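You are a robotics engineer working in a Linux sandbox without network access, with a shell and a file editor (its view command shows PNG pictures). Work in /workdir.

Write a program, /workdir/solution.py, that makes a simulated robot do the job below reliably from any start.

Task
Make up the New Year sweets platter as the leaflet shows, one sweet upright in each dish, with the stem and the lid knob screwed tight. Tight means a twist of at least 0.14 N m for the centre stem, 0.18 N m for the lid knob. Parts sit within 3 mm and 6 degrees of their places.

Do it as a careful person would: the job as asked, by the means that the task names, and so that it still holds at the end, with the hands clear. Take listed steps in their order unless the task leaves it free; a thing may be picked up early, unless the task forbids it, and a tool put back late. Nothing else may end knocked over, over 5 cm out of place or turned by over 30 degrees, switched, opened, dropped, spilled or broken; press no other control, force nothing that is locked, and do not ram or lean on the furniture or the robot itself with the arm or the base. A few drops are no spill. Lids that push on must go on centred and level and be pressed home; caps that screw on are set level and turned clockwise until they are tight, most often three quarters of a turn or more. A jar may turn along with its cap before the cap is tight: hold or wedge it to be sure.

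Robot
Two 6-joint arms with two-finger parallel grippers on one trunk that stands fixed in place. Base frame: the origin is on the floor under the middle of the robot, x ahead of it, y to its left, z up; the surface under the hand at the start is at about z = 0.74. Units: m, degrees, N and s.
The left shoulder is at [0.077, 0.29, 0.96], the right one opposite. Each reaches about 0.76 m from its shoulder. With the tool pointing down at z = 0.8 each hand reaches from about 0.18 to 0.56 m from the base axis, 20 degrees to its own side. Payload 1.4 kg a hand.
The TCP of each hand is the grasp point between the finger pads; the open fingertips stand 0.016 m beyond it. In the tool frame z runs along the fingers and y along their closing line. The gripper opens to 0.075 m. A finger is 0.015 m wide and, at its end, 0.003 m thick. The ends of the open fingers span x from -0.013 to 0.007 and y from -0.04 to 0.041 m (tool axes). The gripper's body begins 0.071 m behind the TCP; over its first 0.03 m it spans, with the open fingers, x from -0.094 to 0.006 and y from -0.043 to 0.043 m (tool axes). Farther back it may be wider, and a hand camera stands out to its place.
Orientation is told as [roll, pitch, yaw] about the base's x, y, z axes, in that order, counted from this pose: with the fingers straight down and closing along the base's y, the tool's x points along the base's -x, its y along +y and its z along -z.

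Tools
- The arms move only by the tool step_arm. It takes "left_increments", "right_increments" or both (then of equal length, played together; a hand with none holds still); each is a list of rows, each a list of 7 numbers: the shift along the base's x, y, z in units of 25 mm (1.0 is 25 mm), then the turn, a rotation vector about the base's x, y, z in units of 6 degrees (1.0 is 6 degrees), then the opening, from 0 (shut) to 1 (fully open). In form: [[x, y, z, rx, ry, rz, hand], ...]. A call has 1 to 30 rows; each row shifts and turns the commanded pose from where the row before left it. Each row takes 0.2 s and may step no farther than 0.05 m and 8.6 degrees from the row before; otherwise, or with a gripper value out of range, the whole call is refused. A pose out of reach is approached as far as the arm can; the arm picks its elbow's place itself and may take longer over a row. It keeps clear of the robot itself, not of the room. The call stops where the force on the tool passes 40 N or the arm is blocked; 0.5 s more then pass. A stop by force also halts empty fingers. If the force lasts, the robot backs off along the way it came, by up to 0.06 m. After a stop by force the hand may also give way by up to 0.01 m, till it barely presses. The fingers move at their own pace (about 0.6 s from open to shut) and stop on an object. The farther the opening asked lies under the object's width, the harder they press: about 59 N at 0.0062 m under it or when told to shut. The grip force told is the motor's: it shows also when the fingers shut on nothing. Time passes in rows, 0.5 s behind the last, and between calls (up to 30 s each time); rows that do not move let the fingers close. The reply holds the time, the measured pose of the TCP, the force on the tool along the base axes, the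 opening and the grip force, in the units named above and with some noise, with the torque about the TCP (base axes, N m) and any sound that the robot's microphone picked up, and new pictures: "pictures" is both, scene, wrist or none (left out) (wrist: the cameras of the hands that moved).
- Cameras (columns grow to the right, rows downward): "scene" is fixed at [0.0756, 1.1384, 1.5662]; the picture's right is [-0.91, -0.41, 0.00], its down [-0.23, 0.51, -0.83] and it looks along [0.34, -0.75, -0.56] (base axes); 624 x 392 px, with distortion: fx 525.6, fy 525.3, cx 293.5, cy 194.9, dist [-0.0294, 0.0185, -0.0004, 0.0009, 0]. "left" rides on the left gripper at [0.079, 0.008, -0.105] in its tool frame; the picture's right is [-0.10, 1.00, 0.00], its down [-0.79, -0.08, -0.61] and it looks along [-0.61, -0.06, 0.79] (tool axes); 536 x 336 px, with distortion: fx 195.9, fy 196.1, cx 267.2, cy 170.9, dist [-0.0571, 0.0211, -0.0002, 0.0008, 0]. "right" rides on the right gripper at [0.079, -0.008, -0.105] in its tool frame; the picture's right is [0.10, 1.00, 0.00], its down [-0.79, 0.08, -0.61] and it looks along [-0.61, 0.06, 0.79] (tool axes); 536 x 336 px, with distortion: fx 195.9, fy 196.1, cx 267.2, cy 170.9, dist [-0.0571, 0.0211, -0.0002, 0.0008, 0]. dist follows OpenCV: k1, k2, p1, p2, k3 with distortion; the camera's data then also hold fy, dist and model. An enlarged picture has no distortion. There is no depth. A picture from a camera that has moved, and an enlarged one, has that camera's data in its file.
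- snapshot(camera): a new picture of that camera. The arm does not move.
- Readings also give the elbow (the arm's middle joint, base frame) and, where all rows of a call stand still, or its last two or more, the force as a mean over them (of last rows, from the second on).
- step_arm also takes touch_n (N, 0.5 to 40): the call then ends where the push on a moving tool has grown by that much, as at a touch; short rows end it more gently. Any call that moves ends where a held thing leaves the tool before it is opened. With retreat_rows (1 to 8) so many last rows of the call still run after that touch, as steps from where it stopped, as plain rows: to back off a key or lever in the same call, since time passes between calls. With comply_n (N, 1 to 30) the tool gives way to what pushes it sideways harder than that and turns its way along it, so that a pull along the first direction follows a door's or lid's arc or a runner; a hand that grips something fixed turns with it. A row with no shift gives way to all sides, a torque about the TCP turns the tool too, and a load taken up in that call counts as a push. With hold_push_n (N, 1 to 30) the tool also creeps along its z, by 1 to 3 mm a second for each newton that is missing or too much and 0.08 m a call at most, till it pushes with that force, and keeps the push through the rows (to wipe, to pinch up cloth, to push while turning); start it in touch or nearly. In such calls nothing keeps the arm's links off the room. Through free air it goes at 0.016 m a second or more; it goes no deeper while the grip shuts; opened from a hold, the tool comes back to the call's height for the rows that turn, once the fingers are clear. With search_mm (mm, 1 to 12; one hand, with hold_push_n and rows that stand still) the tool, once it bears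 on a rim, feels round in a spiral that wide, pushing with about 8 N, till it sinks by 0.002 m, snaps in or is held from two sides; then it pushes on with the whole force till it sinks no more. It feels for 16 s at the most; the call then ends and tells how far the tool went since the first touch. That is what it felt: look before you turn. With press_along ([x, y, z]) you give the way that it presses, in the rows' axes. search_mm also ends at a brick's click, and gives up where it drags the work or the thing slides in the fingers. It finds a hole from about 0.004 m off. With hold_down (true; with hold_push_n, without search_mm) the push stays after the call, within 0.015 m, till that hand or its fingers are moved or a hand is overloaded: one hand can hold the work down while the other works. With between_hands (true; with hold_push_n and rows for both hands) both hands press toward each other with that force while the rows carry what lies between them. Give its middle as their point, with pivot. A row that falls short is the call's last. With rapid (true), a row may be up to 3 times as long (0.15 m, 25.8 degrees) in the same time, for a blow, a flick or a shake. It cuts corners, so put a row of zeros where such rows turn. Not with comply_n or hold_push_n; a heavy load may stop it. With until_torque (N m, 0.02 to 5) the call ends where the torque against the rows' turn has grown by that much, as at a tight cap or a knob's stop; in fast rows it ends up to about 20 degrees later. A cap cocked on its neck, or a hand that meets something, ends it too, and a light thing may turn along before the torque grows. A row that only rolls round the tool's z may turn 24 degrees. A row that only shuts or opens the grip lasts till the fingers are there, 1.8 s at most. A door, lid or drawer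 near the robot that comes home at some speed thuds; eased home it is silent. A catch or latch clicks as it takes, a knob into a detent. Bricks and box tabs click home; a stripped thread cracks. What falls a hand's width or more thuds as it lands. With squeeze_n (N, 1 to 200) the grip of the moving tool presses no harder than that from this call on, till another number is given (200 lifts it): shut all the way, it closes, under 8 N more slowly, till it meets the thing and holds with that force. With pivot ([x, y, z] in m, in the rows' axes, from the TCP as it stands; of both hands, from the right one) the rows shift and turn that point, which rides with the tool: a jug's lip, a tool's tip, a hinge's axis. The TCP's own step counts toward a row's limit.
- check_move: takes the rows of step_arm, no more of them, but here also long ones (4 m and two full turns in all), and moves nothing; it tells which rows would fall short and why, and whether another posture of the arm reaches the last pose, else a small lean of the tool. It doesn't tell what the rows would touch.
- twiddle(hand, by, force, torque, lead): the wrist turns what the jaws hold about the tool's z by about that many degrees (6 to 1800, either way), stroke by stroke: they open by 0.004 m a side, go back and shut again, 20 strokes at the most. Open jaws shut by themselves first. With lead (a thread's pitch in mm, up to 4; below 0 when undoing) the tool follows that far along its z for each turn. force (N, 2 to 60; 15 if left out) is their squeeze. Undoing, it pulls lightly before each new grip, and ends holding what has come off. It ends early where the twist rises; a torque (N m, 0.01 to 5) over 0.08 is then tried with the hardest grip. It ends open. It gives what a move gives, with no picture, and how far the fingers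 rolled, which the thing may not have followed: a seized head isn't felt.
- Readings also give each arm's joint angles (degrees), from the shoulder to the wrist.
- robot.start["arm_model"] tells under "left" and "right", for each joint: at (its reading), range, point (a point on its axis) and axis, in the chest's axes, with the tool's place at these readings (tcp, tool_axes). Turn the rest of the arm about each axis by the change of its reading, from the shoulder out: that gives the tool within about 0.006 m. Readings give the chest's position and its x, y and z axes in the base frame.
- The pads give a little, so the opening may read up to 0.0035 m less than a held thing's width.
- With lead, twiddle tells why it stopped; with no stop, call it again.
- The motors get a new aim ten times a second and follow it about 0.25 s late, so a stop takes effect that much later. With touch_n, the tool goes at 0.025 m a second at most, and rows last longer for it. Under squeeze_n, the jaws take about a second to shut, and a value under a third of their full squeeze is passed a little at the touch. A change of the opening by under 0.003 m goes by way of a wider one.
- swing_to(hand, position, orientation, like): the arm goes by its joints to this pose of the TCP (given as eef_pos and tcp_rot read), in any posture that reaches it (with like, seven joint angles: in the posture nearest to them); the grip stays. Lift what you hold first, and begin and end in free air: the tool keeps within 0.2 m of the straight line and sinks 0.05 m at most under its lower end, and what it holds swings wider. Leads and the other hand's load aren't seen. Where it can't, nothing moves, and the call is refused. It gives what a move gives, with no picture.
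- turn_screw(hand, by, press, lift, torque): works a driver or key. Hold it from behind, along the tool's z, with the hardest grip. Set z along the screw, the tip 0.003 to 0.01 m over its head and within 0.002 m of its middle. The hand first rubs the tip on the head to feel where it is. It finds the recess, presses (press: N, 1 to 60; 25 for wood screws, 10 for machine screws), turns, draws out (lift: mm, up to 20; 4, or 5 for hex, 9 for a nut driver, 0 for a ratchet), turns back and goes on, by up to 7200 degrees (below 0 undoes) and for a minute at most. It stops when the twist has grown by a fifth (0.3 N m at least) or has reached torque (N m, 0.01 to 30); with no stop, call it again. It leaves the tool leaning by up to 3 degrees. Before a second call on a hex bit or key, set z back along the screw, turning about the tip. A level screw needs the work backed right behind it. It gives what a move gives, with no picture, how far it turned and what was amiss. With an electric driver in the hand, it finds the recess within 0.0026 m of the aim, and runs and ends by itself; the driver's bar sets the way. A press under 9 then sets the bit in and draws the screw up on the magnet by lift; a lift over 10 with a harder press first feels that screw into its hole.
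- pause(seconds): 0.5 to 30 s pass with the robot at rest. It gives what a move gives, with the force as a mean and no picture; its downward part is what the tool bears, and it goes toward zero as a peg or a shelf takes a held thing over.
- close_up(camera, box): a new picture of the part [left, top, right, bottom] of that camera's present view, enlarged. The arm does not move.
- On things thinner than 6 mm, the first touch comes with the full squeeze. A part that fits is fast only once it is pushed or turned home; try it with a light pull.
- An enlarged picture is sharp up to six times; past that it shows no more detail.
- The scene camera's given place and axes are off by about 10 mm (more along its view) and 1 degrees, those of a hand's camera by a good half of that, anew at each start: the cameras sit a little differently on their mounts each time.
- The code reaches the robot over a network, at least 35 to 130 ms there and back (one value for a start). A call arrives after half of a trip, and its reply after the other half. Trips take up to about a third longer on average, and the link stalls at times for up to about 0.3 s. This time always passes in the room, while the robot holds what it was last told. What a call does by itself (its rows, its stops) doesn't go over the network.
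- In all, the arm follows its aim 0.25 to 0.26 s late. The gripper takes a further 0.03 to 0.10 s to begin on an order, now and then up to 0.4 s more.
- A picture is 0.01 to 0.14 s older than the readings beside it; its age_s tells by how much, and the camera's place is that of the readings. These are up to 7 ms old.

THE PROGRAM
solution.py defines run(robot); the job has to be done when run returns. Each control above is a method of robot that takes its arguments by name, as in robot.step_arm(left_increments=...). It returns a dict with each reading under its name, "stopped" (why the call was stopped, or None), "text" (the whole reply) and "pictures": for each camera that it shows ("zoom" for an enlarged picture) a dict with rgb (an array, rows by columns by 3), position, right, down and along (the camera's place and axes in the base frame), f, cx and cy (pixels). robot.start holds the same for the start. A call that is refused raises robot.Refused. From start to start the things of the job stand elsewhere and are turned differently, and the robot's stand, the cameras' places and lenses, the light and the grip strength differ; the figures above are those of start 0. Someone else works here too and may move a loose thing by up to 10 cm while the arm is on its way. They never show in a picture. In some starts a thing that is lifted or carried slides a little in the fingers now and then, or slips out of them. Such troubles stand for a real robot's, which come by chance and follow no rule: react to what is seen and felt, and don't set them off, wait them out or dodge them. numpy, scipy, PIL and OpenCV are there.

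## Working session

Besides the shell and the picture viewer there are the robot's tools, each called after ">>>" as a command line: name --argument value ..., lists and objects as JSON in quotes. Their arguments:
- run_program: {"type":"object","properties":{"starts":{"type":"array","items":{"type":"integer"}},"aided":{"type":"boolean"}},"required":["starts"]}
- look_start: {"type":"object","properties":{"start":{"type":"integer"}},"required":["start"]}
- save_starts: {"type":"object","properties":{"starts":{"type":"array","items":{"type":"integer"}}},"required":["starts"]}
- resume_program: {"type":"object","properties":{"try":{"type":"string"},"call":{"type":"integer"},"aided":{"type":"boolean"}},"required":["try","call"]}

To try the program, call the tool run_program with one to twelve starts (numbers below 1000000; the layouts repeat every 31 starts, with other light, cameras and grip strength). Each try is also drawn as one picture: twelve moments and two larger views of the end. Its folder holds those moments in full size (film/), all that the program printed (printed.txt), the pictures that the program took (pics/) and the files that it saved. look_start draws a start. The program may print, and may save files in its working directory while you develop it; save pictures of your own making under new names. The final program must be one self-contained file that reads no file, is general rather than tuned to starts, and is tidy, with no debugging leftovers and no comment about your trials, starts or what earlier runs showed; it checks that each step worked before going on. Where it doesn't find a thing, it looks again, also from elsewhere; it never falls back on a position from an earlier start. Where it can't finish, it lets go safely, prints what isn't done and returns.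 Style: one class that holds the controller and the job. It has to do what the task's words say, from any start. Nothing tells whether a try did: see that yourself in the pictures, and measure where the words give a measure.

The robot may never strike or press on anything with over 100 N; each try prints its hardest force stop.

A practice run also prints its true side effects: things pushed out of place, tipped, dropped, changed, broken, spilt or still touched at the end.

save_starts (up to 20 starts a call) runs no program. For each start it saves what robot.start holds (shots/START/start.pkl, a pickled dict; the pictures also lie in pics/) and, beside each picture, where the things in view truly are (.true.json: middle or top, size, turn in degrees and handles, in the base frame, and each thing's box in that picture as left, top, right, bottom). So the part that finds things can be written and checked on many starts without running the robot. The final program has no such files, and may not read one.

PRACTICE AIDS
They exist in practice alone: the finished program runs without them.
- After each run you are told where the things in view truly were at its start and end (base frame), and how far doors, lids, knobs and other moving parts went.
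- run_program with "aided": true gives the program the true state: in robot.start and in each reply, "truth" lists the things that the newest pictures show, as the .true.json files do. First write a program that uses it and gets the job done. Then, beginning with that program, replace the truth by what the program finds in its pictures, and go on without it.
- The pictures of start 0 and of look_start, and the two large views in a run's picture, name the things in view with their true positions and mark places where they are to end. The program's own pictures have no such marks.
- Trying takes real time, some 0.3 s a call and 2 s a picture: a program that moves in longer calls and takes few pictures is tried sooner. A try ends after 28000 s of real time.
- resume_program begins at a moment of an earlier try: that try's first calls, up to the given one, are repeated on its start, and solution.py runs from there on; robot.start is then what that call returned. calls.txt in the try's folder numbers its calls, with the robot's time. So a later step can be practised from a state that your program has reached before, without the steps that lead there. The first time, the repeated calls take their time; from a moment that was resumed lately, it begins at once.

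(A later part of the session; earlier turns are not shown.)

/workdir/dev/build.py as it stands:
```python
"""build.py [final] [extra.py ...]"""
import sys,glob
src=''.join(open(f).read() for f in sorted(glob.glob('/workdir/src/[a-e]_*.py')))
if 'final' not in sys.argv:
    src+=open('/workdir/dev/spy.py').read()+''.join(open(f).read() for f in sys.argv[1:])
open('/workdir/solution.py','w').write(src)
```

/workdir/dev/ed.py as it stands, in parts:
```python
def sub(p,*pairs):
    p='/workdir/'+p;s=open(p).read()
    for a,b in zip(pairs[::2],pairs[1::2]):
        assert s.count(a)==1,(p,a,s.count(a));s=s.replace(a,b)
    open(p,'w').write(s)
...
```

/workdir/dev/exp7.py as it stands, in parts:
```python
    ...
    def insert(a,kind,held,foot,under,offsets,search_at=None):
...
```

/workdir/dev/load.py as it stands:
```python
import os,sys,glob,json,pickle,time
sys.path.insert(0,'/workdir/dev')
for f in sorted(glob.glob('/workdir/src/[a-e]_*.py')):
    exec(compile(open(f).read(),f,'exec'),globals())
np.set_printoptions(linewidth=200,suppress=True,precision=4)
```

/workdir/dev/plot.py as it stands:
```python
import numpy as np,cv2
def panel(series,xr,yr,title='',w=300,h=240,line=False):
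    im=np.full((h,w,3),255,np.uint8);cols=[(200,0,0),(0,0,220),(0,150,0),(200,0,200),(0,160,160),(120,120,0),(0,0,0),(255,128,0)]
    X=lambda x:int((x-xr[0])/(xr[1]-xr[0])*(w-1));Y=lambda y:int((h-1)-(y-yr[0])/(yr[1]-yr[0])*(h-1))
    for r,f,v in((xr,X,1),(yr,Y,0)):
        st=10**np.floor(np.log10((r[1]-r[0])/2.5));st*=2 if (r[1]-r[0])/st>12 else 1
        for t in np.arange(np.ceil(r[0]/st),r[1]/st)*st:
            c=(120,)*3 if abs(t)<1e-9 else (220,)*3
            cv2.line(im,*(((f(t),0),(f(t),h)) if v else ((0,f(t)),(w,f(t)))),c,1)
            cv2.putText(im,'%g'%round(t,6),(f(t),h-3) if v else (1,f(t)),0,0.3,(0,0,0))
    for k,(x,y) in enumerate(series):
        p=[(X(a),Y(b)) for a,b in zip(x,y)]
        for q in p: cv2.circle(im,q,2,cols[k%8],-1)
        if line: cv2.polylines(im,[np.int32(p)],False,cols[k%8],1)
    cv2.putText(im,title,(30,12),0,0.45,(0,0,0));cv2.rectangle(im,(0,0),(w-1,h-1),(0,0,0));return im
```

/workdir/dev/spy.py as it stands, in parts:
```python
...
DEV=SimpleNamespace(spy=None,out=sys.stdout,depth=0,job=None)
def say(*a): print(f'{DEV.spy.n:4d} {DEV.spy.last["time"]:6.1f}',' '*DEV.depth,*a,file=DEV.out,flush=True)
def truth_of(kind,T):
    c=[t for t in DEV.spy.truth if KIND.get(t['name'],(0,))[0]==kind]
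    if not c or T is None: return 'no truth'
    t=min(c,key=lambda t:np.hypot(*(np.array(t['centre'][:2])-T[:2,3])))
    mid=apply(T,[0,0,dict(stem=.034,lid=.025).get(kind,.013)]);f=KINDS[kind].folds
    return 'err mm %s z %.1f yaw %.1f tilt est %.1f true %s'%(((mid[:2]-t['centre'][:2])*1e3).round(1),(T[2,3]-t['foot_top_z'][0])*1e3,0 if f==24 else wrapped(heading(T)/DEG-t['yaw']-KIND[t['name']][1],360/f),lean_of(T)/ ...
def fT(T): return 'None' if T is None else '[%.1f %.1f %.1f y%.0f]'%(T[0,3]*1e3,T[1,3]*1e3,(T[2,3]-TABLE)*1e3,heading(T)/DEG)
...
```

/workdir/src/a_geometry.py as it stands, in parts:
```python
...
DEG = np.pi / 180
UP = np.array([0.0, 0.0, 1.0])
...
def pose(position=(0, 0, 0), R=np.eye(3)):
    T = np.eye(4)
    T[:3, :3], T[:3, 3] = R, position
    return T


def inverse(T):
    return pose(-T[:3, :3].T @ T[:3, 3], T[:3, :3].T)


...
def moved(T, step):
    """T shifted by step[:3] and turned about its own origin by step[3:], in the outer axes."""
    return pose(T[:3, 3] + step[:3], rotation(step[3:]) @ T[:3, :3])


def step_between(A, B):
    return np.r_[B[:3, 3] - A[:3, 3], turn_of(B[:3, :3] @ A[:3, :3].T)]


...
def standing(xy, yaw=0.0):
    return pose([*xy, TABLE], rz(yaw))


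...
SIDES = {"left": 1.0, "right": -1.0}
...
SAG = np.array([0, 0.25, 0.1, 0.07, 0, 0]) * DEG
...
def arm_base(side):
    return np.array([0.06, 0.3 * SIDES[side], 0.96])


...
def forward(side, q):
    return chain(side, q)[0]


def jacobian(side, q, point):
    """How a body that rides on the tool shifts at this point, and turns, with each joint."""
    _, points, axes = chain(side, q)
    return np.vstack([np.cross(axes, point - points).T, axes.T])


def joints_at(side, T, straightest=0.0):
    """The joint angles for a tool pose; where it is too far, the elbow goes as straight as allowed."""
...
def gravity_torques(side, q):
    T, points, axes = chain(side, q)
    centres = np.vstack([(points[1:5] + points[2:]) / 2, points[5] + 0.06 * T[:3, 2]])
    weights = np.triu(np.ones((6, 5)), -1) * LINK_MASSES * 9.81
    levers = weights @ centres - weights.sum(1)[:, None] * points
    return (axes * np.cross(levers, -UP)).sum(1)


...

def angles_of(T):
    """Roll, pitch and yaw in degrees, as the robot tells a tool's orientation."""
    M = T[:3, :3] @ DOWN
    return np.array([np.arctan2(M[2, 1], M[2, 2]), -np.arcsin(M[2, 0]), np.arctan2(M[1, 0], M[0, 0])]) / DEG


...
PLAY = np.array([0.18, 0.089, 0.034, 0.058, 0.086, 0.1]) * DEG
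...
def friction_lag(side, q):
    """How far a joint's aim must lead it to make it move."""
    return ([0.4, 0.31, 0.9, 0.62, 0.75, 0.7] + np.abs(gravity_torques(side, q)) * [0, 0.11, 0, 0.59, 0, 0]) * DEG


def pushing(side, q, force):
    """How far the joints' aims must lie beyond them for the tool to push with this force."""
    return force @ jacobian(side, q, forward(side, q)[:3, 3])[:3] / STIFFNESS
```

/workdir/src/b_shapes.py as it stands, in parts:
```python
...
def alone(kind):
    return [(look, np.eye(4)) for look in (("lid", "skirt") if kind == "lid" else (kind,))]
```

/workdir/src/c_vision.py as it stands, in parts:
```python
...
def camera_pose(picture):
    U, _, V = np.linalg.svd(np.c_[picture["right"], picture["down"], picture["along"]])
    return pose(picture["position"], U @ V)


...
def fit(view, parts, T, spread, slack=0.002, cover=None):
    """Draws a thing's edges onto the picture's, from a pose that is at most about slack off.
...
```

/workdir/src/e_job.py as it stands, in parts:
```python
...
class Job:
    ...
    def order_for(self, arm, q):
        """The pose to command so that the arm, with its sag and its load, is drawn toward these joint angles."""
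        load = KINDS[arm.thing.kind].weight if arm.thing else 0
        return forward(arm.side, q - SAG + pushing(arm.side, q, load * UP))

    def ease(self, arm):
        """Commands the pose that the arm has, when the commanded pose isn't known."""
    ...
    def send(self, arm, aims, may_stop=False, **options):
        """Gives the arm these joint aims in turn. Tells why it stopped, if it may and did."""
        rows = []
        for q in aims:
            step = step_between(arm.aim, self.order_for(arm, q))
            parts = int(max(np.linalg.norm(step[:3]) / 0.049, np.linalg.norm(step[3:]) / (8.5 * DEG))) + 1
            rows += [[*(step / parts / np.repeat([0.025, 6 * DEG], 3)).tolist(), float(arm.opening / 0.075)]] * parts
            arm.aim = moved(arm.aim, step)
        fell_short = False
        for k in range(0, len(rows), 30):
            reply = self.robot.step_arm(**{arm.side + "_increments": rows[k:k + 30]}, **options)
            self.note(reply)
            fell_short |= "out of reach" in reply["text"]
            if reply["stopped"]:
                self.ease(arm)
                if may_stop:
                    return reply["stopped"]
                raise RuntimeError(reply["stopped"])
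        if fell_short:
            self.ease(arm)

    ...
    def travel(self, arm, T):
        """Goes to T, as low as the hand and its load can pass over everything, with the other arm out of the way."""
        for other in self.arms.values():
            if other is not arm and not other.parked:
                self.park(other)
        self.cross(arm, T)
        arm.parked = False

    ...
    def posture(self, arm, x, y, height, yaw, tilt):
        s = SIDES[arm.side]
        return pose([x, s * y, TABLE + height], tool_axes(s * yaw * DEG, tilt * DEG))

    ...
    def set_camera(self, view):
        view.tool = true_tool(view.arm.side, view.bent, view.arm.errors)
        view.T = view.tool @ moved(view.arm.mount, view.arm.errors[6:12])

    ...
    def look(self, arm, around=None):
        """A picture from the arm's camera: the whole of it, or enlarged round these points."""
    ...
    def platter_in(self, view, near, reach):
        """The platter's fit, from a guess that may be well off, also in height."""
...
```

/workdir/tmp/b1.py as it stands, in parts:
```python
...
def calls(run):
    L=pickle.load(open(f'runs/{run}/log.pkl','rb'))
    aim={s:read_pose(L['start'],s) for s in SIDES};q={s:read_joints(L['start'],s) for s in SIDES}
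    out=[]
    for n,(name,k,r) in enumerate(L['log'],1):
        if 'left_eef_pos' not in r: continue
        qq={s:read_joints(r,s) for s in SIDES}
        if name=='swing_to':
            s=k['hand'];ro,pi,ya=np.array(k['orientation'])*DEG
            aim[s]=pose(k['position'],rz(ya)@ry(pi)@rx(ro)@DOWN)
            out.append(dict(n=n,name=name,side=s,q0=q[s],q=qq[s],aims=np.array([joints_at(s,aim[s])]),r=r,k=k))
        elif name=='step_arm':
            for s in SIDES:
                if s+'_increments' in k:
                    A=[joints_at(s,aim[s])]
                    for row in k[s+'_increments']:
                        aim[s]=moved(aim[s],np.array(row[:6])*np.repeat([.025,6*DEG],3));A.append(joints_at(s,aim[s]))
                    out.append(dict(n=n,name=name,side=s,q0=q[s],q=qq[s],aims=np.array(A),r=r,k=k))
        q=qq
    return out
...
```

```bash
cd /workdir; sed -n '24,$p' runs/019_start5/out.txt | cut -c1-200 | sed 's/ M \[.*//; s/tilt est/te/' | grep -v "trim\|== adv\|plunge\|rub" | cut -c1-5,12- | head -50; sed -n 5,23p runs/019_start5/out.txt | cut -c1-150
```

```text
  40   == draw_platter
  40   carry left jelly#10 [331.4 106.1 0.0 y-30] to [390.0 340.0 0.0 y0] spot strain 0.06 tilt 10 at [-4.  0.]
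  43     look_after -> jelly [332.1 103.5 0.0 y-30] err mm [ 14.1 -12.5] z 0.0 yaw 0.0 te 0.0 true 0
  48    pick -> F [0.0, -0.7, 0.7]
  51    check_hold change [ 0.5  0.1  0.2  0.1 -0.3  0. ] err mm [24.  -9.4] z 2.1 yaw 0.0 te 1.8 true 2
  58   == draw_platter
  58   drag [513.3 48.6 0.0 y-2] to [410.0 30.0 0.0 y-2]
  60     look_after -> platter [512.7 50.0 0.0 y-2] err mm [ 11.7 -17. ] z 0.0 yaw -1.6 te 0.0 true 0
  68    pick -> F [0.7, -0.1, 0.3]
  73    recognise -> platter True [417.1 34.7 0.0 y1] err mm [ 10.1 -16.3] z 0.0 yaw -2.3 te 0.0 true 0
  73   drag -> [417.1 34.7 0.0 y1]err mm [ 10.1 -16.3] z 0.0 yaw -2.3 te 0.0 true 0
  73   == draw_platter
  73   carry right stem#1 [593.9 -114.0 0.0 y15] to [417.1 34.7 11.5 y46] seat strain 0.97 tilt 20 at [-6.  0.]
  76     look_after -> stem [593.1 -116.0 0.0 y15] err mm [  7.1 -21. ] z 0.0 yaw 0.0 te 0.0 true 0
  82   PRINT Trying again: the fingers don't get down to their place.
  82   recover 
  85   carry right stem#1 [593.1 -116.0 0.0 y15] to [417.1 34.7 11.5 y46] seat strain 1.78 tilt 20 at [-6.  0.]
  87     look_after -> stem [591.4 -112.8 0.0 y15] err mm [  5.4 -17.8] z 0.0 yaw 0.0 te 0.0 true 0
  94   PRINT Trying again: the fingers don't get down to their place.
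  94   recover 
  97   carry right stem#1 [591.4 -112.8 0.0 y15] to [417.1 34.7 11.5 y46] seat strain 2.42 tilt 20 at [-6.  0.]
  99     look_after -> stem [590.7 -114.1 0.0 y15] err mm [  4.7 -19.1] z 0.0 yaw 0.0 te 0.0 true 0
 112    pick -> F [5.4, 1.8, -0.7]
 114       !! stop: stopped in row 13 (right hand): the held thing left the tool; the commanded pose is now the measured one
 115   PRINT Trying again: stopped in row 13 (right hand): the held thing left the tool; the commanded pose is now the measured one.
 115   recover 
 120   recognise -> stem False [416.1 39.0 0.0 y0] err mm [-16.9  20. ] z -1.0 yaw 0.0 te 0.0 true 90
 122   recognise -> stem False [416.1 39.0 0.0 y0] err mm [-16.9  20. ] z -1.0 yaw 0.0 te 0.0 true 90
 124   recognise -> stem False [416.1 39.0 0.0 y0] err mm [-16.9  20. ] z -1.0 yaw 0.0 te 0.0 true 90
 126   recognise -> stem False [416.1 39.0 0.0 y0] err mm [-16.9  20. ] z -1.0 yaw 0.0 te 0.0 true 90
 128   recognise -> stem False [416.1 39.0 0.0 y0] err mm [-16.9  20. ] z -1.0 yaw 0.0 te 0.0 true 90
 130   recognise -> stem False [416.1 39.0 0.0 y0] err mm [-16.9  20. ] z -1.0 yaw 0.0 te 0.0 true 90
 132   recognise -> stem False [416.1 39.0 0.0 y0] err mm [-16.9  20. ] z -1.0 yaw 0.0 te 0.0 true 90
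 134   recognise -> stem False [416.1 39.0 0.0 y0] err mm [-16.9  20. ] z -1.0 yaw 0.0 te 0.0 true 90
 136   recognise -> stem False [416.1 39.0 0.0 y0] err mm [-16.9  20. ] z -1.0 yaw 0.0 te 0.0 true 90
 138   recognise -> stem False [416.1 39.0 0.0 y0] err mm [-16.9  20. ] z -1.0 yaw 0.0 te 0.0 true 90
 140   recognise -> stem False [416.1 39.0 0.0 y0] err mm [-16.9  20. ] z -1.0 yaw 0.0 te 0.0 true 90
 142   recognise -> stem False [416.1 39.0 0.0 y0] err mm [-16.9  20. ] z -1.0 yaw 0.0 te 0.0 true 90
 145   recognise -> stem True [453.6 -3.1 8.0 y-0] err mm [ 20.6 -22.1] z 7.0 yaw 0.0 te 0.0 true 90
 145   carry right stem#1 [453.6 -3.1 8.0 y30] to [416.9 37.2 11.5 y46] seat strain 0.05 tilt 10 at [-4.  0.]
 148   PRINT Trying again: the centre stem is not where it was.
 148   recover 
 153   recognise -> stem False [453.6 -3.1 8.0 y30] err mm [ 20.6 -22.1] z 7.0 yaw 0.0 te 0.0 true 90
 155   recognise -> stem False [453.6 -3.1 8.0 y30] err mm [ 20.6 -22.1] z 7.0 yaw 0.0 te 0.0 true 90
 157   recognise -> stem False [453.6 -3.1 8.0 y30] err mm [ 20.6 -22.1] z 7.0 yaw 0.0 te 0.0 true 90
 159   recognise -> stem False [453.6 -3.1 8.0 y30] err mm [ 20.6 -22.1] z 7.0 yaw 0.0 te 0.0 true 90
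 161   recognise -> stem False [453.6 -3.1 8.0 y30] err mm [ 20.6 -22.1] z 7.0 yaw 0.0 te 0.0 true 90
 163   recognise -> stem False [453.6 -3.1 8.0 y30] err mm [ 20.6 -22.1] z 7.0 yaw 0.0 te 0.0 true 90
 165   recognise -> stem False [453.6 -3.1 8.0 y30] err mm [ 20.6 -22.1] z 7.0 yaw 0.0 te 0.0 true 90
 167   recognise -> stem False [453.6 -3.1 8.0 y30] err mm [ 20.6 -22.1] z 7.0 yaw 0.0 te 0.0 true 90
  40   67.9  make_out -> 
      platter#0 [513.2 51.0 0.0 y-2] err mm [ 12.2 -16. ] z 0.0 yaw -1.6 tilt est 0.0 true 0
      stem#1 [593.9 -114.0 0.0 y0] err mm [  7.9 -19. ] z 0.0 yaw 0.0 tilt est 0.0 true 0
      cream#2 [471.5 267.9 0.0 y167] err mm [ 19.5 -14.1] z 0.0 yaw -2.1 tilt est 0.0 true 0
      cream#3 [602.0 246.3 0.0 y171] err mm [ 18.  -18.7] z 0.0 yaw -1.9 tilt est 0.0 true 0
      cream#4 [354.5 270.1 0.0 y-172] err mm [19.5 -9.9] z 0.0 yaw -2.6 tilt est 0.0 true 0
      green#5 [530.8 493.6 0.0 y7] err mm [ 26.8 -16.4] z 0.0 yaw -2.1 tilt est 0.0 true 0
      green#6 [654.8 384.5 0.0 y28] err mm [ 22.8 -21.5] z 0.0 yaw -2.3 tilt est 0.0 true 0
      green#7 [378.0 459.2 0.0 y20] err mm [27.  -9.8] z 0.0 yaw -2.4 tilt est 0.0 true 0
      jelly#8 [364.7 -123.0 0.0 y0] err mm [  4.7 -12. ] z 0.0 yaw 0.0 tilt est 0.0 true 0
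      jelly#9 [316.8 -192.4 0.0 y-0] err mm [  2.8 -10.4] z 0.0 yaw 0.0 tilt est 0.0 true 0
      jelly#10 [331.4 106.1 0.0 y-0] err mm [13.4 -9.9] z 0.0 yaw 0.0 tilt est 0.0 true 0
      ingot#11 [487.3 -112.9 0.0 y9] err mm [  6.3 -15.9] z 0.0 yaw -2.1 tilt est 0.0 true 0
      ingot#12 [291.6 -109.8 0.0 y-55] err mm [ 5.6 -9.8] z 0.0 yaw -1.8 tilt est 0.0 true 0
      ingot#13 [342.1 -301.2 0.0 y-83] err mm [  0.1 -12.2] z 0.0 yaw -1.7 tilt est 0.0 true 0
      lid#14 [512.7 -297.8 0.0 y0] err mm [ -0.3 -17.8] z 0.0 yaw 0.0 tilt est 0.0 true 0
      knob#15 [321.5 -385.6 0.0 y0] err mm [ -3.5 -12.6] z 0.0 yaw 0.0 tilt est 0.0 true 0
      left [ 1.8  1.  -1.5 -4.5 -1.2  0.5] [ 3.5  1.1 -2.4] [-0.58  0.66  0.28] [-6.2  2.9 -1. ] [ 0.11 -1.15]
      right [-2.2  0.8 -1.3  3.4 -0.8 -2.1] [-1.6 -0.7  8.1] [-0.07  0.38  0.14] [ 6.2 -2.9 -7.2] [ 0.14 -1.14]
```

```bash
cd /workdir; grep -c " pick ->" runs/01[5-9]*/out.txt | tr '\n' ' '; echo; grep "left the tool\|slipped\|heard" runs/01[3-9]*/out.txt | grep -v PRINT | cut -c1-170; sed -n '/^ *97 .*carry/,/^ *120 /p' runs/019_start5/out.txt | cut -c1-170 | tail -14; python3 - <<'E'
import pickle
for run,ns in (('019_start5',range(111,118)),('019_start12',range(646,651))):
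    L=pickle.load(open(f'/workdir/runs/{run}/log.pkl','rb'))
    for n in ns:
        name,k,r=L['log'][n-1];print(n,name,{a:(b if 'incr' not in a else len(b)) for a,b in k.items() if a not in('like','position','orientation')},r.get('time'),r.get('right_eef_pos'),r.get('right_grip_width'),r.get('right_grip_force'),[l for l in r['text'].split('\n') if 'sound' in l or 'heard' in l or 'thud' in l])
E
ls runs/019_start5 runs/019_start5/film; cat runs/019_start5/printed.txt | head
```

```text
runs/015_start0/out.txt:5 runs/015_start12/out.txt:4 runs/016_start0/out.txt:17 runs/016_start12/out.txt:3 runs/017_start0/out.txt:11 runs/017_start12/out.txt:16 runs/017_start17/out.txt:4 runs/017_start3/out.txt:2 runs/017_start4/out.txt:16 runs/017_start8/out.txt:10 runs/018_start12/out.txt:0 runs/018_start17/out.txt:0 runs/018_start3/out.txt:0 runs/019_start0/out.txt:5 runs/019_start1/out.txt:0 runs/019_start12/out.txt:16 runs/019_start17/out.txt:0 runs/019_start2/out.txt:4 runs/019_start3/out.txt:0 runs/019_start4/out.txt:5 runs/019_start5/out.txt:3 runs/019_start8/out.txt:14 runs/019_start9/out.txt:0 
runs/016_start0/out.txt: 250  522.0      !! stop: stopped in row 10 (left hand): the held thing left the tool; the commanded pose is now the measured one
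runs/016_start0/out.txt: 288  590.6      !! stop: stopped in row 9 (left hand): the held thing left the tool; the commanded pose is now the measured one
runs/016_start0/out.txt: 425  832.5      !! stop: stopped in row 7 (left hand): the held thing left the tool; the commanded pose is now the measured one
runs/016_start0/out.txt: 459  895.0      !! stop: stopped in row 16 (left hand): the held thing left the tool; the commanded pose is now the measured one
runs/016_start0/out.txt: 643 1232.5       !! stop: stopped in row 29 (left hand): the held thing left the tool; the commanded pose is now the measured one
runs/016_start12/out.txt: 424  820.5      !! stop: stopped in row 8 (left hand): the held thing left the tool; the commanded pose is now the measured one
runs/016_start12/out.txt: 482  929.7      !! stop: stopped in row 9 (left hand): the held thing left the tool; the commanded pose is now the measured one
runs/016_start12/out.txt: 524 1003.0      !! stop: stopped in row 7 (left hand): the held thing left the tool; the commanded pose is now the measured one
runs/016_start12/out.txt: 584 1119.4      !! stop: stopped in row 8 (left hand): the held thing left the tool; the commanded pose is now the measured one
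runs/016_start12/out.txt: 671 1289.3      !! stop: stopped in row 9 (left hand): the held thing left the tool; the commanded pose is now the measured one
runs/016_start12/out.txt:1356 2642.2      !! stop: stopped in row 16 (left hand): the held thing left the tool; the commanded pose is now the measured one
runs/016_start12/out.txt:1549 3008.8      !! stop: stopped in row 8 (left hand): the held thing left the tool; the commanded pose is now the measured one
runs/016_start12/out.txt:1671 3244.9      !! stop: stopped in row 15 (left hand): the held thing left the tool; the commanded pose is now the measured one
runs/016_start12/out.txt:1785 3462.0      !! stop: stopped in row 9 (left hand): the held thing left the tool; the commanded pose is now the measured one
runs/019_start12/out.txt: 648 1364.7       !! stop: stopped in row 10 (right hand): the held thing left the tool; the commanded pose is now the measured one
runs/019_start12/out.txt: 649 1365.5       !! stop: stopped (right hand): the held thing left the tool; the commanded pose is now the measured one
runs/019_start5/out.txt: 114  254.8      !! stop: stopped in row 13 (right hand): the held thing left the tool; the commanded pose is now the measured one
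  97  222.4  carry right stem#1 [591.4 -112.8 0.0 y15] to [417.1 34.7 11.5 y46] seat strain 2.42 tilt 20 at [-6.  0.]
  99  224.8    look_after -> stem [590.7 -114.1 0.0 y15] err mm [  4.7 -19.1] z 0.0 yaw 0.0 tilt est 0.0 true 0
 108  241.1    trim 0 3.5 -> 2.7 8 calls
 109  242.8    trim 4 2.7 -> 0.8 1 calls
 110  246.9    plunge -> miss [ 0.2 -0.8 -0.2] at z 27.2 F [-0.7, -0.8, 0.9] M [-0.03, 0.05, 0.02] w 0.0379
 112  249.2   pick -> F [5.4, 1.8, -0.7] M [0.03, 0.05, 0.05] w 0.0227
 113  251.8   plunge -> miss [-2.1  0.1 -0. ] at z 60.3 F [5.1, 2.6, -2.6] M [0.03, -0.07, 0.0] w 0.0227
 114  254.8      !! stop: stopped in row 13 (right hand): the held thing left the tool; the commanded pose is now the measured one
 115  255.6  PRINT Trying again: stopped in row 13 (right hand): the held thing left the tool; the commanded pose is now the measured one.
 115  255.6  recover 
 118  261.6   plunge -> miss [-0.1  1.1  0.7] at z 132.4 F [2.5, 2.3, -1.1] M [0.05, -0.03, -0.01] w 0.0120
 120  263.5  recognise -> stem False [416.1 39.0 0.0 y0] err mm [-16.9  20. ] z -1.0 yaw 0.0 tilt est 0.0 true 90
111 step_arm {'right_increments': 1} 247.7 [0.5803, -0.0889, 0.7831] 0.0379 0.0 []
112 step_arm {'right_increments': 2, 'squeeze_n': 45} 249.2 [0.5781, -0.0895, 0.7808] 0.0227 41.1 []
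113 step_arm {'right_increments': 10} 251.8 [0.5766, -0.0903, 0.8069] 0.0227 40.8 []
114 step_arm {'right_increments': 14} 254.8 [0.3954, 0.0562, 0.8288] 0.0 40.5 []
115 swing_to {'hand': 'right'} 255.6 [0.3952, 0.0566, 0.8291] 0.0 40.3 []
116 step_arm {'right_increments': 1} 256.4 [0.395, 0.0567, 0.8291] 0.0 40.3 []
117 step_arm {'right_increments': 2} 257.5 [0.3952, 0.0567, 0.8291] 0.012 0.1 []
646 step_arm {'right_increments': 1} 1358.3 [0.269, 0.1636, 0.7842] 0.067 0.1 []
647 step_arm {'right_increments': 2, 'squeeze_n': 10} 1360.9 [0.2688, 0.1635, 0.7842] 0.0431 13.5 []
648 step_arm {'right_increments': 10} 1364.7 [0.2682, 0.1635, 0.8122] 0.0269 0.0 []
649 swing_to {'hand': 'right'} 1365.5 [0.2684, 0.1634, 0.812] 0.0145 0.1 []
650 step_arm {'right_increments': 1} 1366.4 [0.2689, 0.1632, 0.8119] 0.0001 0.1 []
runs/019_start5:
calls.txt
film
film.png
log.pkl
out.txt
pics
printed.txt
solution.py

runs/019_start5/film:
00_0s.png
01_19s.png
02_45s.png
03_64s.png
04_113s.png
05_143s.png
06_181s.png
07_215s.png
08_255s.png
09_303s.png
10_377s.png
11_438s.png
Trying again: the fingers don't get down to their place.
Trying again: the fingers don't get down to their place.
Trying again: stopped in row 13 (right hand): the held thing left the tool; the commanded pose is now the measured one.
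Trying again: the centre stem is not where it was.
Trying again: the fingers missed the centre stem.
Trying again: the fingers missed the centre stem.
Trying again: the centre stem has been moved.
CAPPED
```

```bash
cd /workdir; sed -i 's/aim\[s\]=moved(aim\[s\],np.array(row\[:6\])\*np.repeat(\[.025,6\*DEG\],3));/aim[s]=moved(aim[s],np.array(row[:6])*np.repeat([.025,6*DEG],3));aim[s][:3,3]=aim[s][:3,3].round(4);/' tmp/b1.py; cat > tmp/b6.py <<'E'
import sys,pickle
sys.path.insert(0,'tmp')
from b1 import *
from plot import panel
runs=sys.argv[1:]
S={j:[] for j in range(6)};P={1:[],3:[]}
for run in runs:
    for c in calls(run):
        if c['name']!='step_arm' or c['r']['stopped'] or len(c['aims'])<5: continue
        A=c['aims'];side=c['side'];ret=abs(A[-2]-A[-3]).max()<6e-4 and abs(A[-1]-A[-2]).max()>3e-3
        load=0
        if ret and len(A)<9:
            want=A[-1]+SAG-c['q0']
            for j in range(6):
                if abs(A[-1,j]-A[-2,j])>.3*DEG: S[j].append((want[j]/DEG,(c['q'][j]-c['q0'][j]-want[j])/DEG,c['r'][side+'_grip_force']>3))
        elif not ret and abs(A[-2]-A[-1]).max()<1e-5 and c['r'][side+'_grip_force']<3:
            for j in P:
                dq=c['q'][j]-c['q0'][j];s=np.sign(A[-1,j]-A[-4,j])
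                P[j].append((dq/DEG,(c['q'][j]-A[-1,j]-SAG[j]+s*friction_lag(side,c['q'])[j])/DEG,gravity_torques(side,c['q'])[j]))
ps=[]
for j in range(6):
    X=np.array(S[j]);ps.append(panel([X[X[:,2]==h,:2].T for h in (0,1)],(-2.5,2.5),(-1,1),f'shift j{j+1} want/err',w=370,h=260))
for j in P:
    X=np.array(P[j]);ps.append(panel([X[:,:2].T],(-10,10),(-1,1),f'plunge j{j+1} dq/err',w=370,h=260))
cv2.imwrite('tmp/b6.png',np.vstack([np.hstack(ps[:4]),np.hstack(ps[4:])]))
E
python3 tmp/b6.py 019_start{0,2,4,5,8,12}
```

```text
(no output)
```

View /workdir/tmp/b6.png

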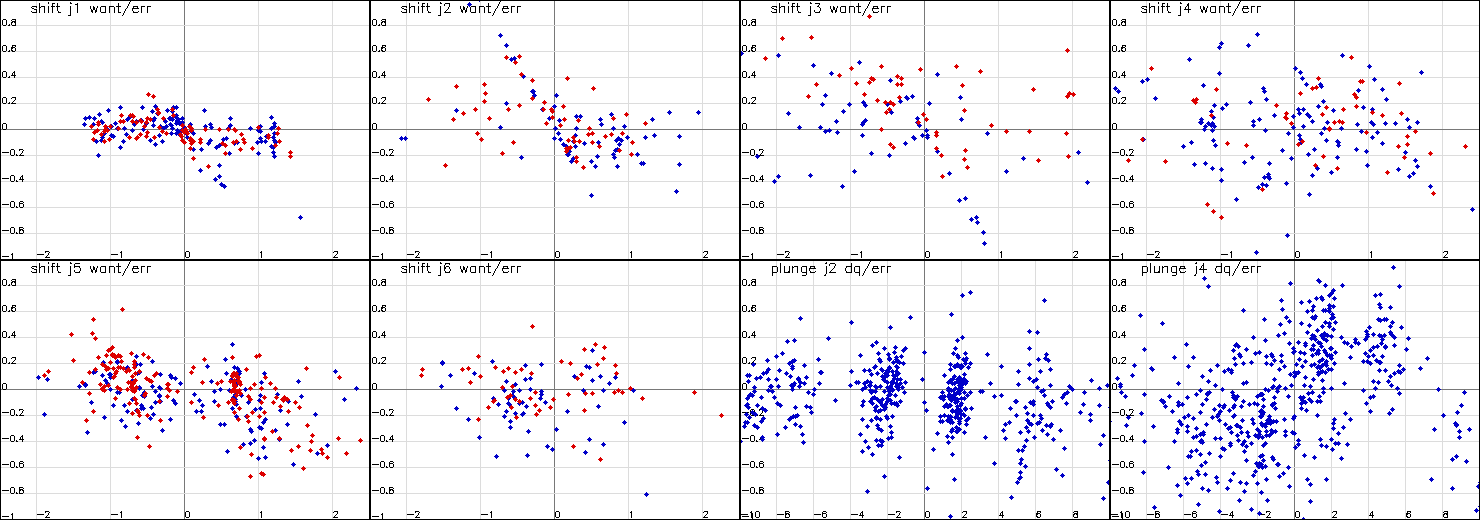

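```bash
cd /workdir; cat > tmp/b7.py <<'E'
import sys,pickle,re
sys.path.insert(0,'tmp')
from b1 import *
from plot import panel
rows=[]
for st in (0,2,4,8,12):
    C=calls(f'019_start{st}');L=pickle.load(open(f'runs/019_start{st}/log.pkl','rb'))
    play={s:np.zeros(6) for s in SIDES};big={s:0 for s in SIDES};state={}
    for c in C:
        s=c['side'];dq=c['q']-c['q0'];play[s]=np.clip(play[s]-dq,-PLAY,PLAY)
        A=c['aims']
        if len(A)>4 and np.abs(np.diff(A[:-1,0])).sum()>3*DEG:
            d=np.diff(A[:-1,0]);k=np.nonzero(abs(d)>.03*DEG)[0][-1]
            big[s]=dq[0]
        state[c['n']]=(s,play[s][0]/DEG,(c['q']-A[-1])[0]/DEG,dq[0]/DEG,big[s]/DEG)
    for l in open(f'runs/019_start{st}/out.txt'):
        m=re.match(r' *(\d+) .*look_after -> platter \[([\d.]+) ([-\d.]+) .*err mm \[ *([-\d.]+) +([-\d.]+) *\]',l)
        if m:
            n=int(m[1]);x,y,ex,ey=map(float,m.groups()[1:]);s,p,lag,dq,bg=state[max(k for k in state if k<n)]
            d=np.array([x,y])/1e3-arm_base(s)[:2];t=np.array([-d[1],d[0]])/np.linalg.norm(d)
            ang=(np.array([ex,ey])@t/1e3/np.linalg.norm(d))/DEG
            rows.append((st,SIDES[s],n,p,lag,dq,bg,p+SIDES[s]*ang,np.array([ex,ey])@d/np.linalg.norm(d),x))
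R=np.array(rows)
for st in (0,2,4,8,12):
    for s in (1,-1):
        m=(R[:,0]==st)&(R[:,1]==s)&(R[:,9]<470)
        if m.sum()>3:
            R[m,7]-=R[m,7].mean();R[m,8]-=R[m,8].mean()
        else: R[m,0]=-1
R=R[(R[:,0]>=0)&(R[:,9]<470)]
ps=[panel([R[R[:,3]>0][:,[4,7]].T,R[R[:,3]<=0][:,[4,7]].T],(-.8,.8),(-.5,.5),'lag / true play (blue: model +)',w=450,h=330),panel([R[:,[3,7]].T],(-.2,.2),(-.5,.5),'model/true',w=450,h=330),panel([R[:,[5,7]].T],(-40,40),(-.5,.5),'last dq/true',w=450,h=330)]
cv2.imwrite('tmp/b7.png',np.hstack(ps));print(len(R),R[:,7].std(),R[:,8].std())
print(R[R[:,0]==8][:,2:9])
E
python3 tmp/b7.py
```

```text
77 0.1428633655056571 0.9076752082439814
[[ 140.     -0.18    0.04   20.22   20.22    0.17   -1.48]
 [ 154.     -0.18   -0.12    0.09   20.22   -0.01   -0.8 ]
 [ 169.     -0.12   -0.09    0.04   20.22    0.11   -1.  ]
 [ 187.      0.04   -0.07   -0.05   20.22    0.1    -1.09]
 [ 198.     -0.1    -0.03    0.01   20.22   -0.1    -1.33]
 [ 210.     -0.16    0.02    0.05   20.22   -0.05   -0.96]
 [ 225.     -0.06   -0.01   -0.03   20.22    0.08   -0.85]
 [ 248.     -0.17    0.04   -0.     20.22   -0.04   -0.93]
 [ 269.     -0.02    0.04   -0.01   20.22    0.01   -0.87]
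 [ 291.      0.14    0.08   -0.04   20.22    0.24   -0.63]
 [ 309.      0.18    0.12   -0.06   20.22    0.25   -0.59]
 [ 349.     -0.18   -0.01   19.09   19.09    0.1     0.22]
 [ 362.      0.04   -0.      0.     19.09    0.05    0.69]
 [ 376.      0.05    0.09   -0.     19.09    0.19    0.45]
 [ 392.     -0.06    0.07   -0.01   19.09    0.      0.54]
 [ 405.     -0.08   -0.03   -0.02   19.09   -0.07    0.33]
 [ 426.     -0.     -0.03    0.01   19.09    0.09    0.01]
 [ 445.     -0.18   -0.16    0.5    19.09   -0.01   -0.08]
 [ 598.     -0.18    0.03   26.81   26.81    0.07   -0.13]
 [ 620.     -0.14   -0.1    -0.04   26.81   -0.13    0.04]
 [ 662.      0.03    0.06    0.01   -7.28    0.29    0.09]
 [ 676.     -0.1    -0.12   -0.07   -7.28   -0.08   -0.46]
 [ 706.     -0.18   -0.01   26.11   26.11    0.03   -0.76]
 [ 738.     -0.18    0.04   50.78   50.78   -0.05    0.63]
 [ 757.     -0.18    0.09   35.78   35.78    0.32   -0.12]
 [ 774.     -0.1    -0.19   -0.07   35.78   -0.07    5.45]
 [ 794.     -0.04   -0.27   -0.12   35.78   -0.04    1.88]
 [ 826.     -0.18   -0.25    1.38    1.38    0.07    1.23]
 [ 852.     -0.18   -0.27    0.32    1.38   -0.13    0.95]
 [ 888.     -0.18   -0.06   58.76   58.76    0.02    1.01]
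 [ 917.     -0.18   -0.46    0.31   58.76   -0.3     0.43]
 [ 947.     -0.18   -0.32    0.61   -3.94   -0.32   -0.23]
 [ 981.     -0.18   -0.38    0.57   -4.46   -0.36   -0.86]
 [1018.     -0.18   -0.52    0.41   -5.88   -0.42   -0.79]]
```

View /workdir/tmp/b7.png

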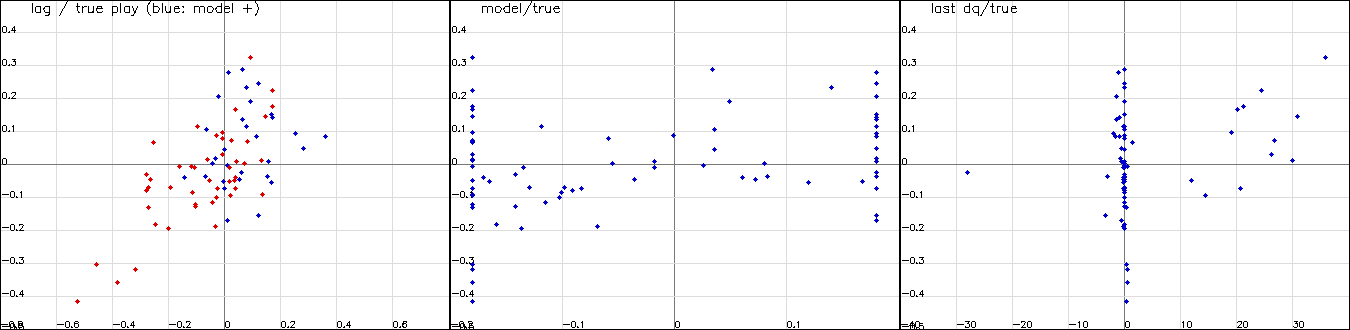

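```bash
cd /workdir; cat > tmp/b8.py <<'E'
import sys,pickle
sys.path.insert(0,'tmp')
from b1 import *
from plot import panel
S={j:[] for j in range(6)}
for st in (0,2,4,5,8,12):
    prev={}
    for c in calls(f'019_start{st}'):
        s=c['side'];A=c['aims']
        if s in prev and not c['r']['stopped'] and c['name']=='step_arm':
            a0=prev[s];f=friction_lag(s,c['q'])
            for j in range(6):
                if np.abs(A[1:,j]-c['q0'][j]+SAG[j]).max()<.75*f[j] and c['r'][s+'_grip_force']<3 and len(A)<3:
                    S[j].append(((A[-1,j]-a0[j])/DEG,(c['q'][j]-c['q0'][j])/DEG))
        prev[s]=A[-1]
ps=[]
for j in range(6):
    X=np.array(S[j]);ps.append(panel([X.T],(-2,2),(-.4,.4),f'j{j+1} daim/dq',w=430,h=260))
cv2.imwrite('tmp/b8.png',np.vstack([np.hstack(ps[:3]),np.hstack(ps[3:])]))
E
python3 tmp/b8.py; cat dev/replay.py
```

```text
"""replay(run) re-runs a try's own solution.py on its log; returns records of every measure() call (cached in the run folder)."""
import sys,os,pickle,glob,io,contextlib,copy
import numpy as np,cv2
from types import SimpleNamespace
import functools
@functools.lru_cache(None)
def files(run):
    L=pickle.load(open(f'/workdir/runs/{run}/log.pkl','rb'))['log'];ns=[(n+1,c) for n,l in enumerate(L) for c in l[2].get('pictures') or {}]
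    fs=sorted((f for f in glob.glob(f'/workdir/runs/{run}/pics/*.png') if '/000_' not in f),key=lambda f:int(os.path.basename(f).split('_')[0]))
    assert len(ns)==len(fs),(len(ns),len(fs));return dict(zip(ns,fs))
def picture(run,n,cam): return cv2.imread(files(run)[n,cam])[...,::-1].copy()
class Done(BaseException): pass
def replay(run,again=False):
    cache=f'/workdir/runs/{run}/replay.pkl'
    if os.path.exists(cache) and not again: return pickle.load(open(cache,'rb'))
    D=pickle.load(open(f'/workdir/runs/{run}/log.pkl','rb'))
    class R:
        class Refused(Exception): pass
        start=D['start'];n=0
        def __getattr__(s,name):
            def call(**k):
                if s.n>=len(D['log']): raise Done()
                nm,_,r=D['log'][s.n];s.n+=1;assert nm==name,(s.n,nm,name)
                return dict(r,pictures={c:dict(p,rgb=picture(run,s.n,c)) for c,p in (r.get('pictures') or {}).items()})
            return call
    G={'__name__':'sol'};exec(compile(open(f'/workdir/runs/{run}/solution.py').read(),'sol','exec'),G);r=R();J=G['Job'];rec=[];views={}
    look=J.look
    def look_(j,arm,*a,**k):
        v=look(j,arm,*a,**k);v.n=r.n;v.cam='zoom' if a or k else arm.side;v.width=arm.width;views[v.n]=v;v.holding=arm.thing and arm.thing.kind;v.held=arm.held;return v
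    J.look=look_;meas=J.measure
    def meas_(j,view,thing,T,spread,reach,*a,**k):
        f=meas(j,view,thing,T,spread,reach,*a,**k)
        rec.append(SimpleNamespace(n=view.n,at=r.n,kind=thing.kind,number=thing.number,guess=T,spread=spread,T=f and f.T,match=f and f.match,shown=f and f.shown,C=view.T,tool=view.tool,parts=j.parts(thing),held=thing is view.arm.thing,caller=sys._getframe(1).f_code.co_name,
            others=[(t.kind,t.T) for t in j.resting(thing)],platter=j.platter.T));return f
    J.measure=meas_;cwd=os.getcwd();os.makedirs('/tmp/replay%d'%os.getpid(),exist_ok=True);os.chdir('/tmp/replay%d'%os.getpid())
    try:
        with contextlib.redirect_stdout(io.StringIO()): G['run'](r)
    except Done: pass
    except Exception as e: print('replay ended by',repr(e))
    os.chdir(cwd)
    out=SimpleNamespace(run=run,rec=rec,views={n:SimpleNamespace(n=n,run=run,cam=v.cam,side=v.arm.side,T=v.T,tool=v.tool,bent=v.bent,width=v.width,focal=v.focal,centre=v.centre,dist=v.dist,holding=v.holding,held=v.held,truth=D['log'][n-1][2].get('truth')) for n,v in views.items()})
    pickle.dump(out,open(cache,'wb'));return out
if __name__=='__main__':
    for run in sys.argv[1:]: print(run,len(replay(run,True).rec))
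```

View /workdir/tmp/b8.png

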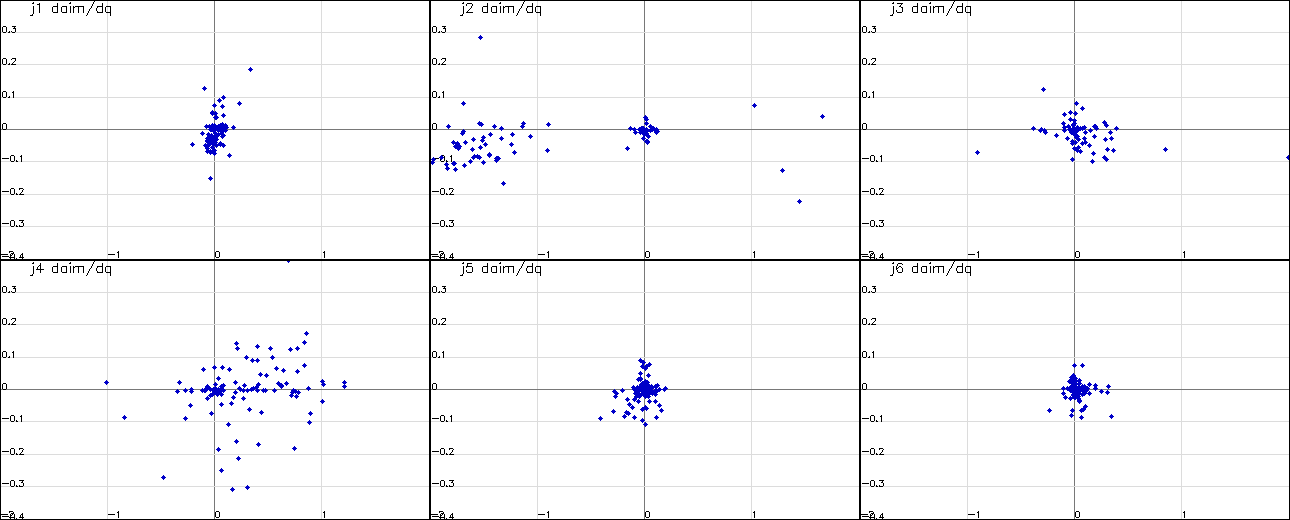

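```bash
cd /workdir; cp -r src old/src3; cat dev/ed.py; python3 - <<'E'
import sys;sys.path.insert(0,'dev')
from ed import *
sub(E,'''        return forward(arm.side, q - SAG + pushing(arm.side, q, load * UP))
''','''        return on_grid(forward(arm.side, q - SAG + pushing(arm.side, q, load * UP)))
''')
sub(E,'''            step = step_between(arm.aim, self.order_for(arm, q))
            parts = int(max(np.linalg.norm(step[:3]) / 0.049, np.linalg.norm(step[3:]) / (8.5 * DEG))) + 1
            rows += [[*(step / parts / np.repeat([0.025, 6 * DEG], 3)).tolist(), float(arm.opening / 0.075)]] * parts
            arm.aim = moved(arm.aim, step)
''','''            start, step = arm.aim, step_between(arm.aim, self.order_for(arm, q))
            parts = int(max(np.linalg.norm(step[:3]) / 0.049, np.linalg.norm(step[3:]) / (8.5 * DEG))) + 1
            for k in range(parts):
                before, arm.aim = arm.aim, on_grid(moved(start, step * (k + 1) / parts))
                row = step_between(before, arm.aim) / np.repeat([0.025, 6 * DEG], 3)
                rows.append([*row.tolist(), float(arm.opening / 0.075)])
''')
sub(A,'''def angles_of(T):''','''def on_grid(T):
    """The robot rounds each commanded position to a tenth of a millimetre."""
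    return pose(T[:3, 3].round(4), T[:3, :3])


def angles_of(T):''')
E
cat > dev/exp10.py <<'E'

def experiment(j):
    for arm in j.arms.values(): j.ease(arm)
    P=[t for t in DEV.spy.start['truth'] if t['name']=='round platter'][0]['centre']
    for arm in j.arms.values():
        j.travel(arm,j.posture(arm,0.42,0.06,0.13,-30,10));j.ease(arm)
        f=j.platter_in(j.look(arm),standing(P[:2]),.06);T=f.T
        for k in (0,1,2,3,4,5):
            e=np.eye(6)[k];out=[];base=arm.q.copy();first=None
            for step,lead in ((2,1),(0,0),(0,-.3),(0,-.6),(0,0),(-2,-1),(0,0),(0,.3),(0,.6),(0,0)):
                fr=friction_lag(arm.side,arm.q);q=base*(1-e)+arm.q*e
                aims=[q+e*(step*DEG*s+lead*fr) for s in ((.25,.5,.75,1,1,1) if step else (1,1))]
                j.send(arm,aims)
                v=j.look(arm);qq=joints_at(arm.side,camera_pose(DEV.spy.log[-1][2]['pictures'][arm.side])@inverse(arm.mount))
                v.bent=qq;j.set_camera(v)
                for _ in range(2): f=fit(v,alone('platter'),T,[.02]*3+[.08,.08,.2],.003);T=f.T
                if first is None: first=T
                J=jacobian(arm.side,qq,T[:3,3])[:,k];m=step_between(T,first)
                out.append('%.2f/%.2f/%.3f'%((qq-base)[k]/DEG,(qq-aims[-1])[k]/DEG,(J@f.information@m)/(J@f.information@J)/DEG))
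            say(arm.side,'j',k+1,' '.join(out))
E
python3 dev/build.py dev/exp10.py
```

```text
def sub(p,*pairs):
    p='/workdir/'+p;s=open(p).read()
    for a,b in zip(pairs[::2],pairs[1::2]):
        assert s.count(a)==1,(p,a,s.count(a));s=s.replace(a,b)
    open(p,'w').write(s)
def between(p,a,b,new):
    p='/workdir/'+p;s=open(p).read();assert s.count(a)==1,(a,s.count(a));i=s.index(a);j=s.index(b,i+1) if b else len(s);open(p,'w').write(s[:i]+new+s[j:])
A,B,C,D,E='src/a_geometry.py src/b_shapes.py src/c_vision.py src/d_plan.py src/e_job.py'.split()
```

>>> run_program --starts '[0,12]' --aided true

```text
start 0: the program ran to its end; ended at 166 s after 250 calls; force stops 0; side effects: none; picture: runs/020_start0/film.png
truly, at the start (base frame, m): round platter middle [0.552, 0.022, 0.752], turned -90.0 degrees; cream petal dish middle [0.397, 0.224, 0.752], turned -10.0 degrees; jelly cup middle [0.394, 0.09, 0.756], turned -176.0 degrees; green petal dish middle [0.388, 0.342, 0.752], turned 10.0 degrees; chocolate ingot middle [0.438, -0.137, 0.755], turned 2.0 degrees; cream petal dish middle [0.522, 0.235, 0.752], turned 85.0 degrees; jelly cup middle [0.366, -0.064, 0.756], turned -170.0 degrees; green petal dish middle [0.514, 0.495, 0.752], turned -90.0 degrees; chocolate ingot middle [0.366, -0.405, 0.755], turned 99.0 degrees; cream petal dish middle [0.643, 0.217, 0.752], turned 102.0 degrees; jelly cup middle [0.38, -0.201, 0.756], turned 128.0 degrees; green petal dish middle [0.723, 0.384, 0.752], turned 88.0 degrees; chocolate ingot middle [0.399, -0.292, 0.755], turned 160.0 degrees; platter lid middle [0.634, -0.367, 0.766], turned -165.0 degrees; centre stem middle [0.63, -0.159, 0.774], turned -93.0 degrees; lid knob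 middle [0.394, -0.468, 0.753], turned -107.0 degrees
truly, at the end (base frame, m): round platter middle [0.552, 0.022, 0.752], turned -90.0 degrees; cream petal dish middle [0.397, 0.224, 0.752], turned -10.0 degrees; jelly cup middle [0.394, 0.09, 0.756], turned -176.0 degrees; green petal dish middle [0.388, 0.342, 0.752], turned 10.0 degrees; chocolate ingot middle [0.438, -0.137, 0.755], turned 2.0 degrees; cream petal dish middle [0.522, 0.235, 0.752], turned 85.0 degrees; jelly cup middle [0.366, -0.064, 0.756], turned -170.0 degrees; green petal dish middle [0.514, 0.495, 0.752], turned -90.0 degrees; chocolate ingot middle [0.366, -0.405, 0.755], turned 99.0 degrees; cream petal dish middle [0.643, 0.217, 0.752], turned 102.0 degrees; jelly cup middle [0.38, -0.201, 0.756], turned 128.0 degrees; green petal dish middle [0.723, 0.384, 0.752], turned 88.0 degrees; chocolate ingot middle [0.399, -0.292, 0.755], turned 160.0 degrees; platter lid middle [0.634, -0.367, 0.766], turned -165.0 degrees; centre stem middle [0.63, -0.159, 0.774], turned -93.0 degrees; lid knob middle [0.394, -0.468, 0.753], turned -107.0 degrees

start 12: the program ran to its end; ended at 193 s after 250 calls; force stops 0; side effects: none; picture: runs/020_start12/film.png
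truly, at the start (base frame, m): round platter middle [0.485, 0.024, 0.752], turned -88.0 degrees; cream petal dish middle [0.304, 0.271, 0.752], turned -80.0 degrees; jelly cup middle [0.307, 0.114, 0.756], turned -2.0 degrees; green petal dish middle [0.358, 0.44, 0.752], turned -178.0 degrees; chocolate ingot middle [0.313, -0.137, 0.755], turned -73.0 degrees; cream petal dish middle [0.457, 0.231, 0.752], turned -69.0 degrees; jelly cup middle [0.32, 0.017, 0.756], turned 3.0 degrees; green petal dish middle [0.509, 0.395, 0.752], turned -103.0 degrees; chocolate ingot middle [0.515, -0.175, 0.755], turned -122.0 degrees; cream petal dish middle [0.605, 0.225, 0.752], turned 90.0 degrees; jelly cup middle [0.294, -0.251, 0.756], turned 59.0 degrees; green petal dish middle [0.7, 0.416, 0.752], turned 86.0 degrees; chocolate ingot middle [0.276, -0.327, 0.755], turned 118.0 degrees; platter lid middle [0.544, -0.369, 0.766], turned -2.0 degrees; centre stem middle [0.45, -0.213, 0.774], turned -143.0 degrees; lid knob middle [0.352, -0.391, 0.753], turned 128.0 degrees
truly, at the end (base frame, m): round platter middle [0.485, 0.024, 0.752], turned -88.0 degrees; cream petal dish middle [0.304, 0.271, 0.752], turned -80.0 degrees; jelly cup middle [0.307, 0.114, 0.756], turned -2.0 degrees; green petal dish middle [0.358, 0.44, 0.752], turned -178.0 degrees; chocolate ingot middle [0.313, -0.137, 0.755], turned -73.0 degrees; cream petal dish middle [0.457, 0.231, 0.752], turned -69.0 degrees; jelly cup middle [0.32, 0.017, 0.756], turned 3.0 degrees; green petal dish middle [0.509, 0.395, 0.752], turned -103.0 degrees; chocolate ingot middle [0.515, -0.175, 0.755], turned -122.0 degrees; cream petal dish middle [0.605, 0.225, 0.752], turned 90.0 degrees; jelly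 cup middle [0.294, -0.251, 0.756], turned 59.0 degrees; green petal dish middle [0.7, 0.416, 0.752], turned 86.0 degrees; chocolate ingot middle [0.276, -0.327, 0.755], turned 118.0 degrees; platter lid middle [0.544, -0.369, 0.766], turned -2.0 degrees; centre stem middle [0.45, -0.213, 0.774], turned -143.0 degrees; lid knob middle [0.352, -0.391, 0.753], turned 128.0 degrees
```

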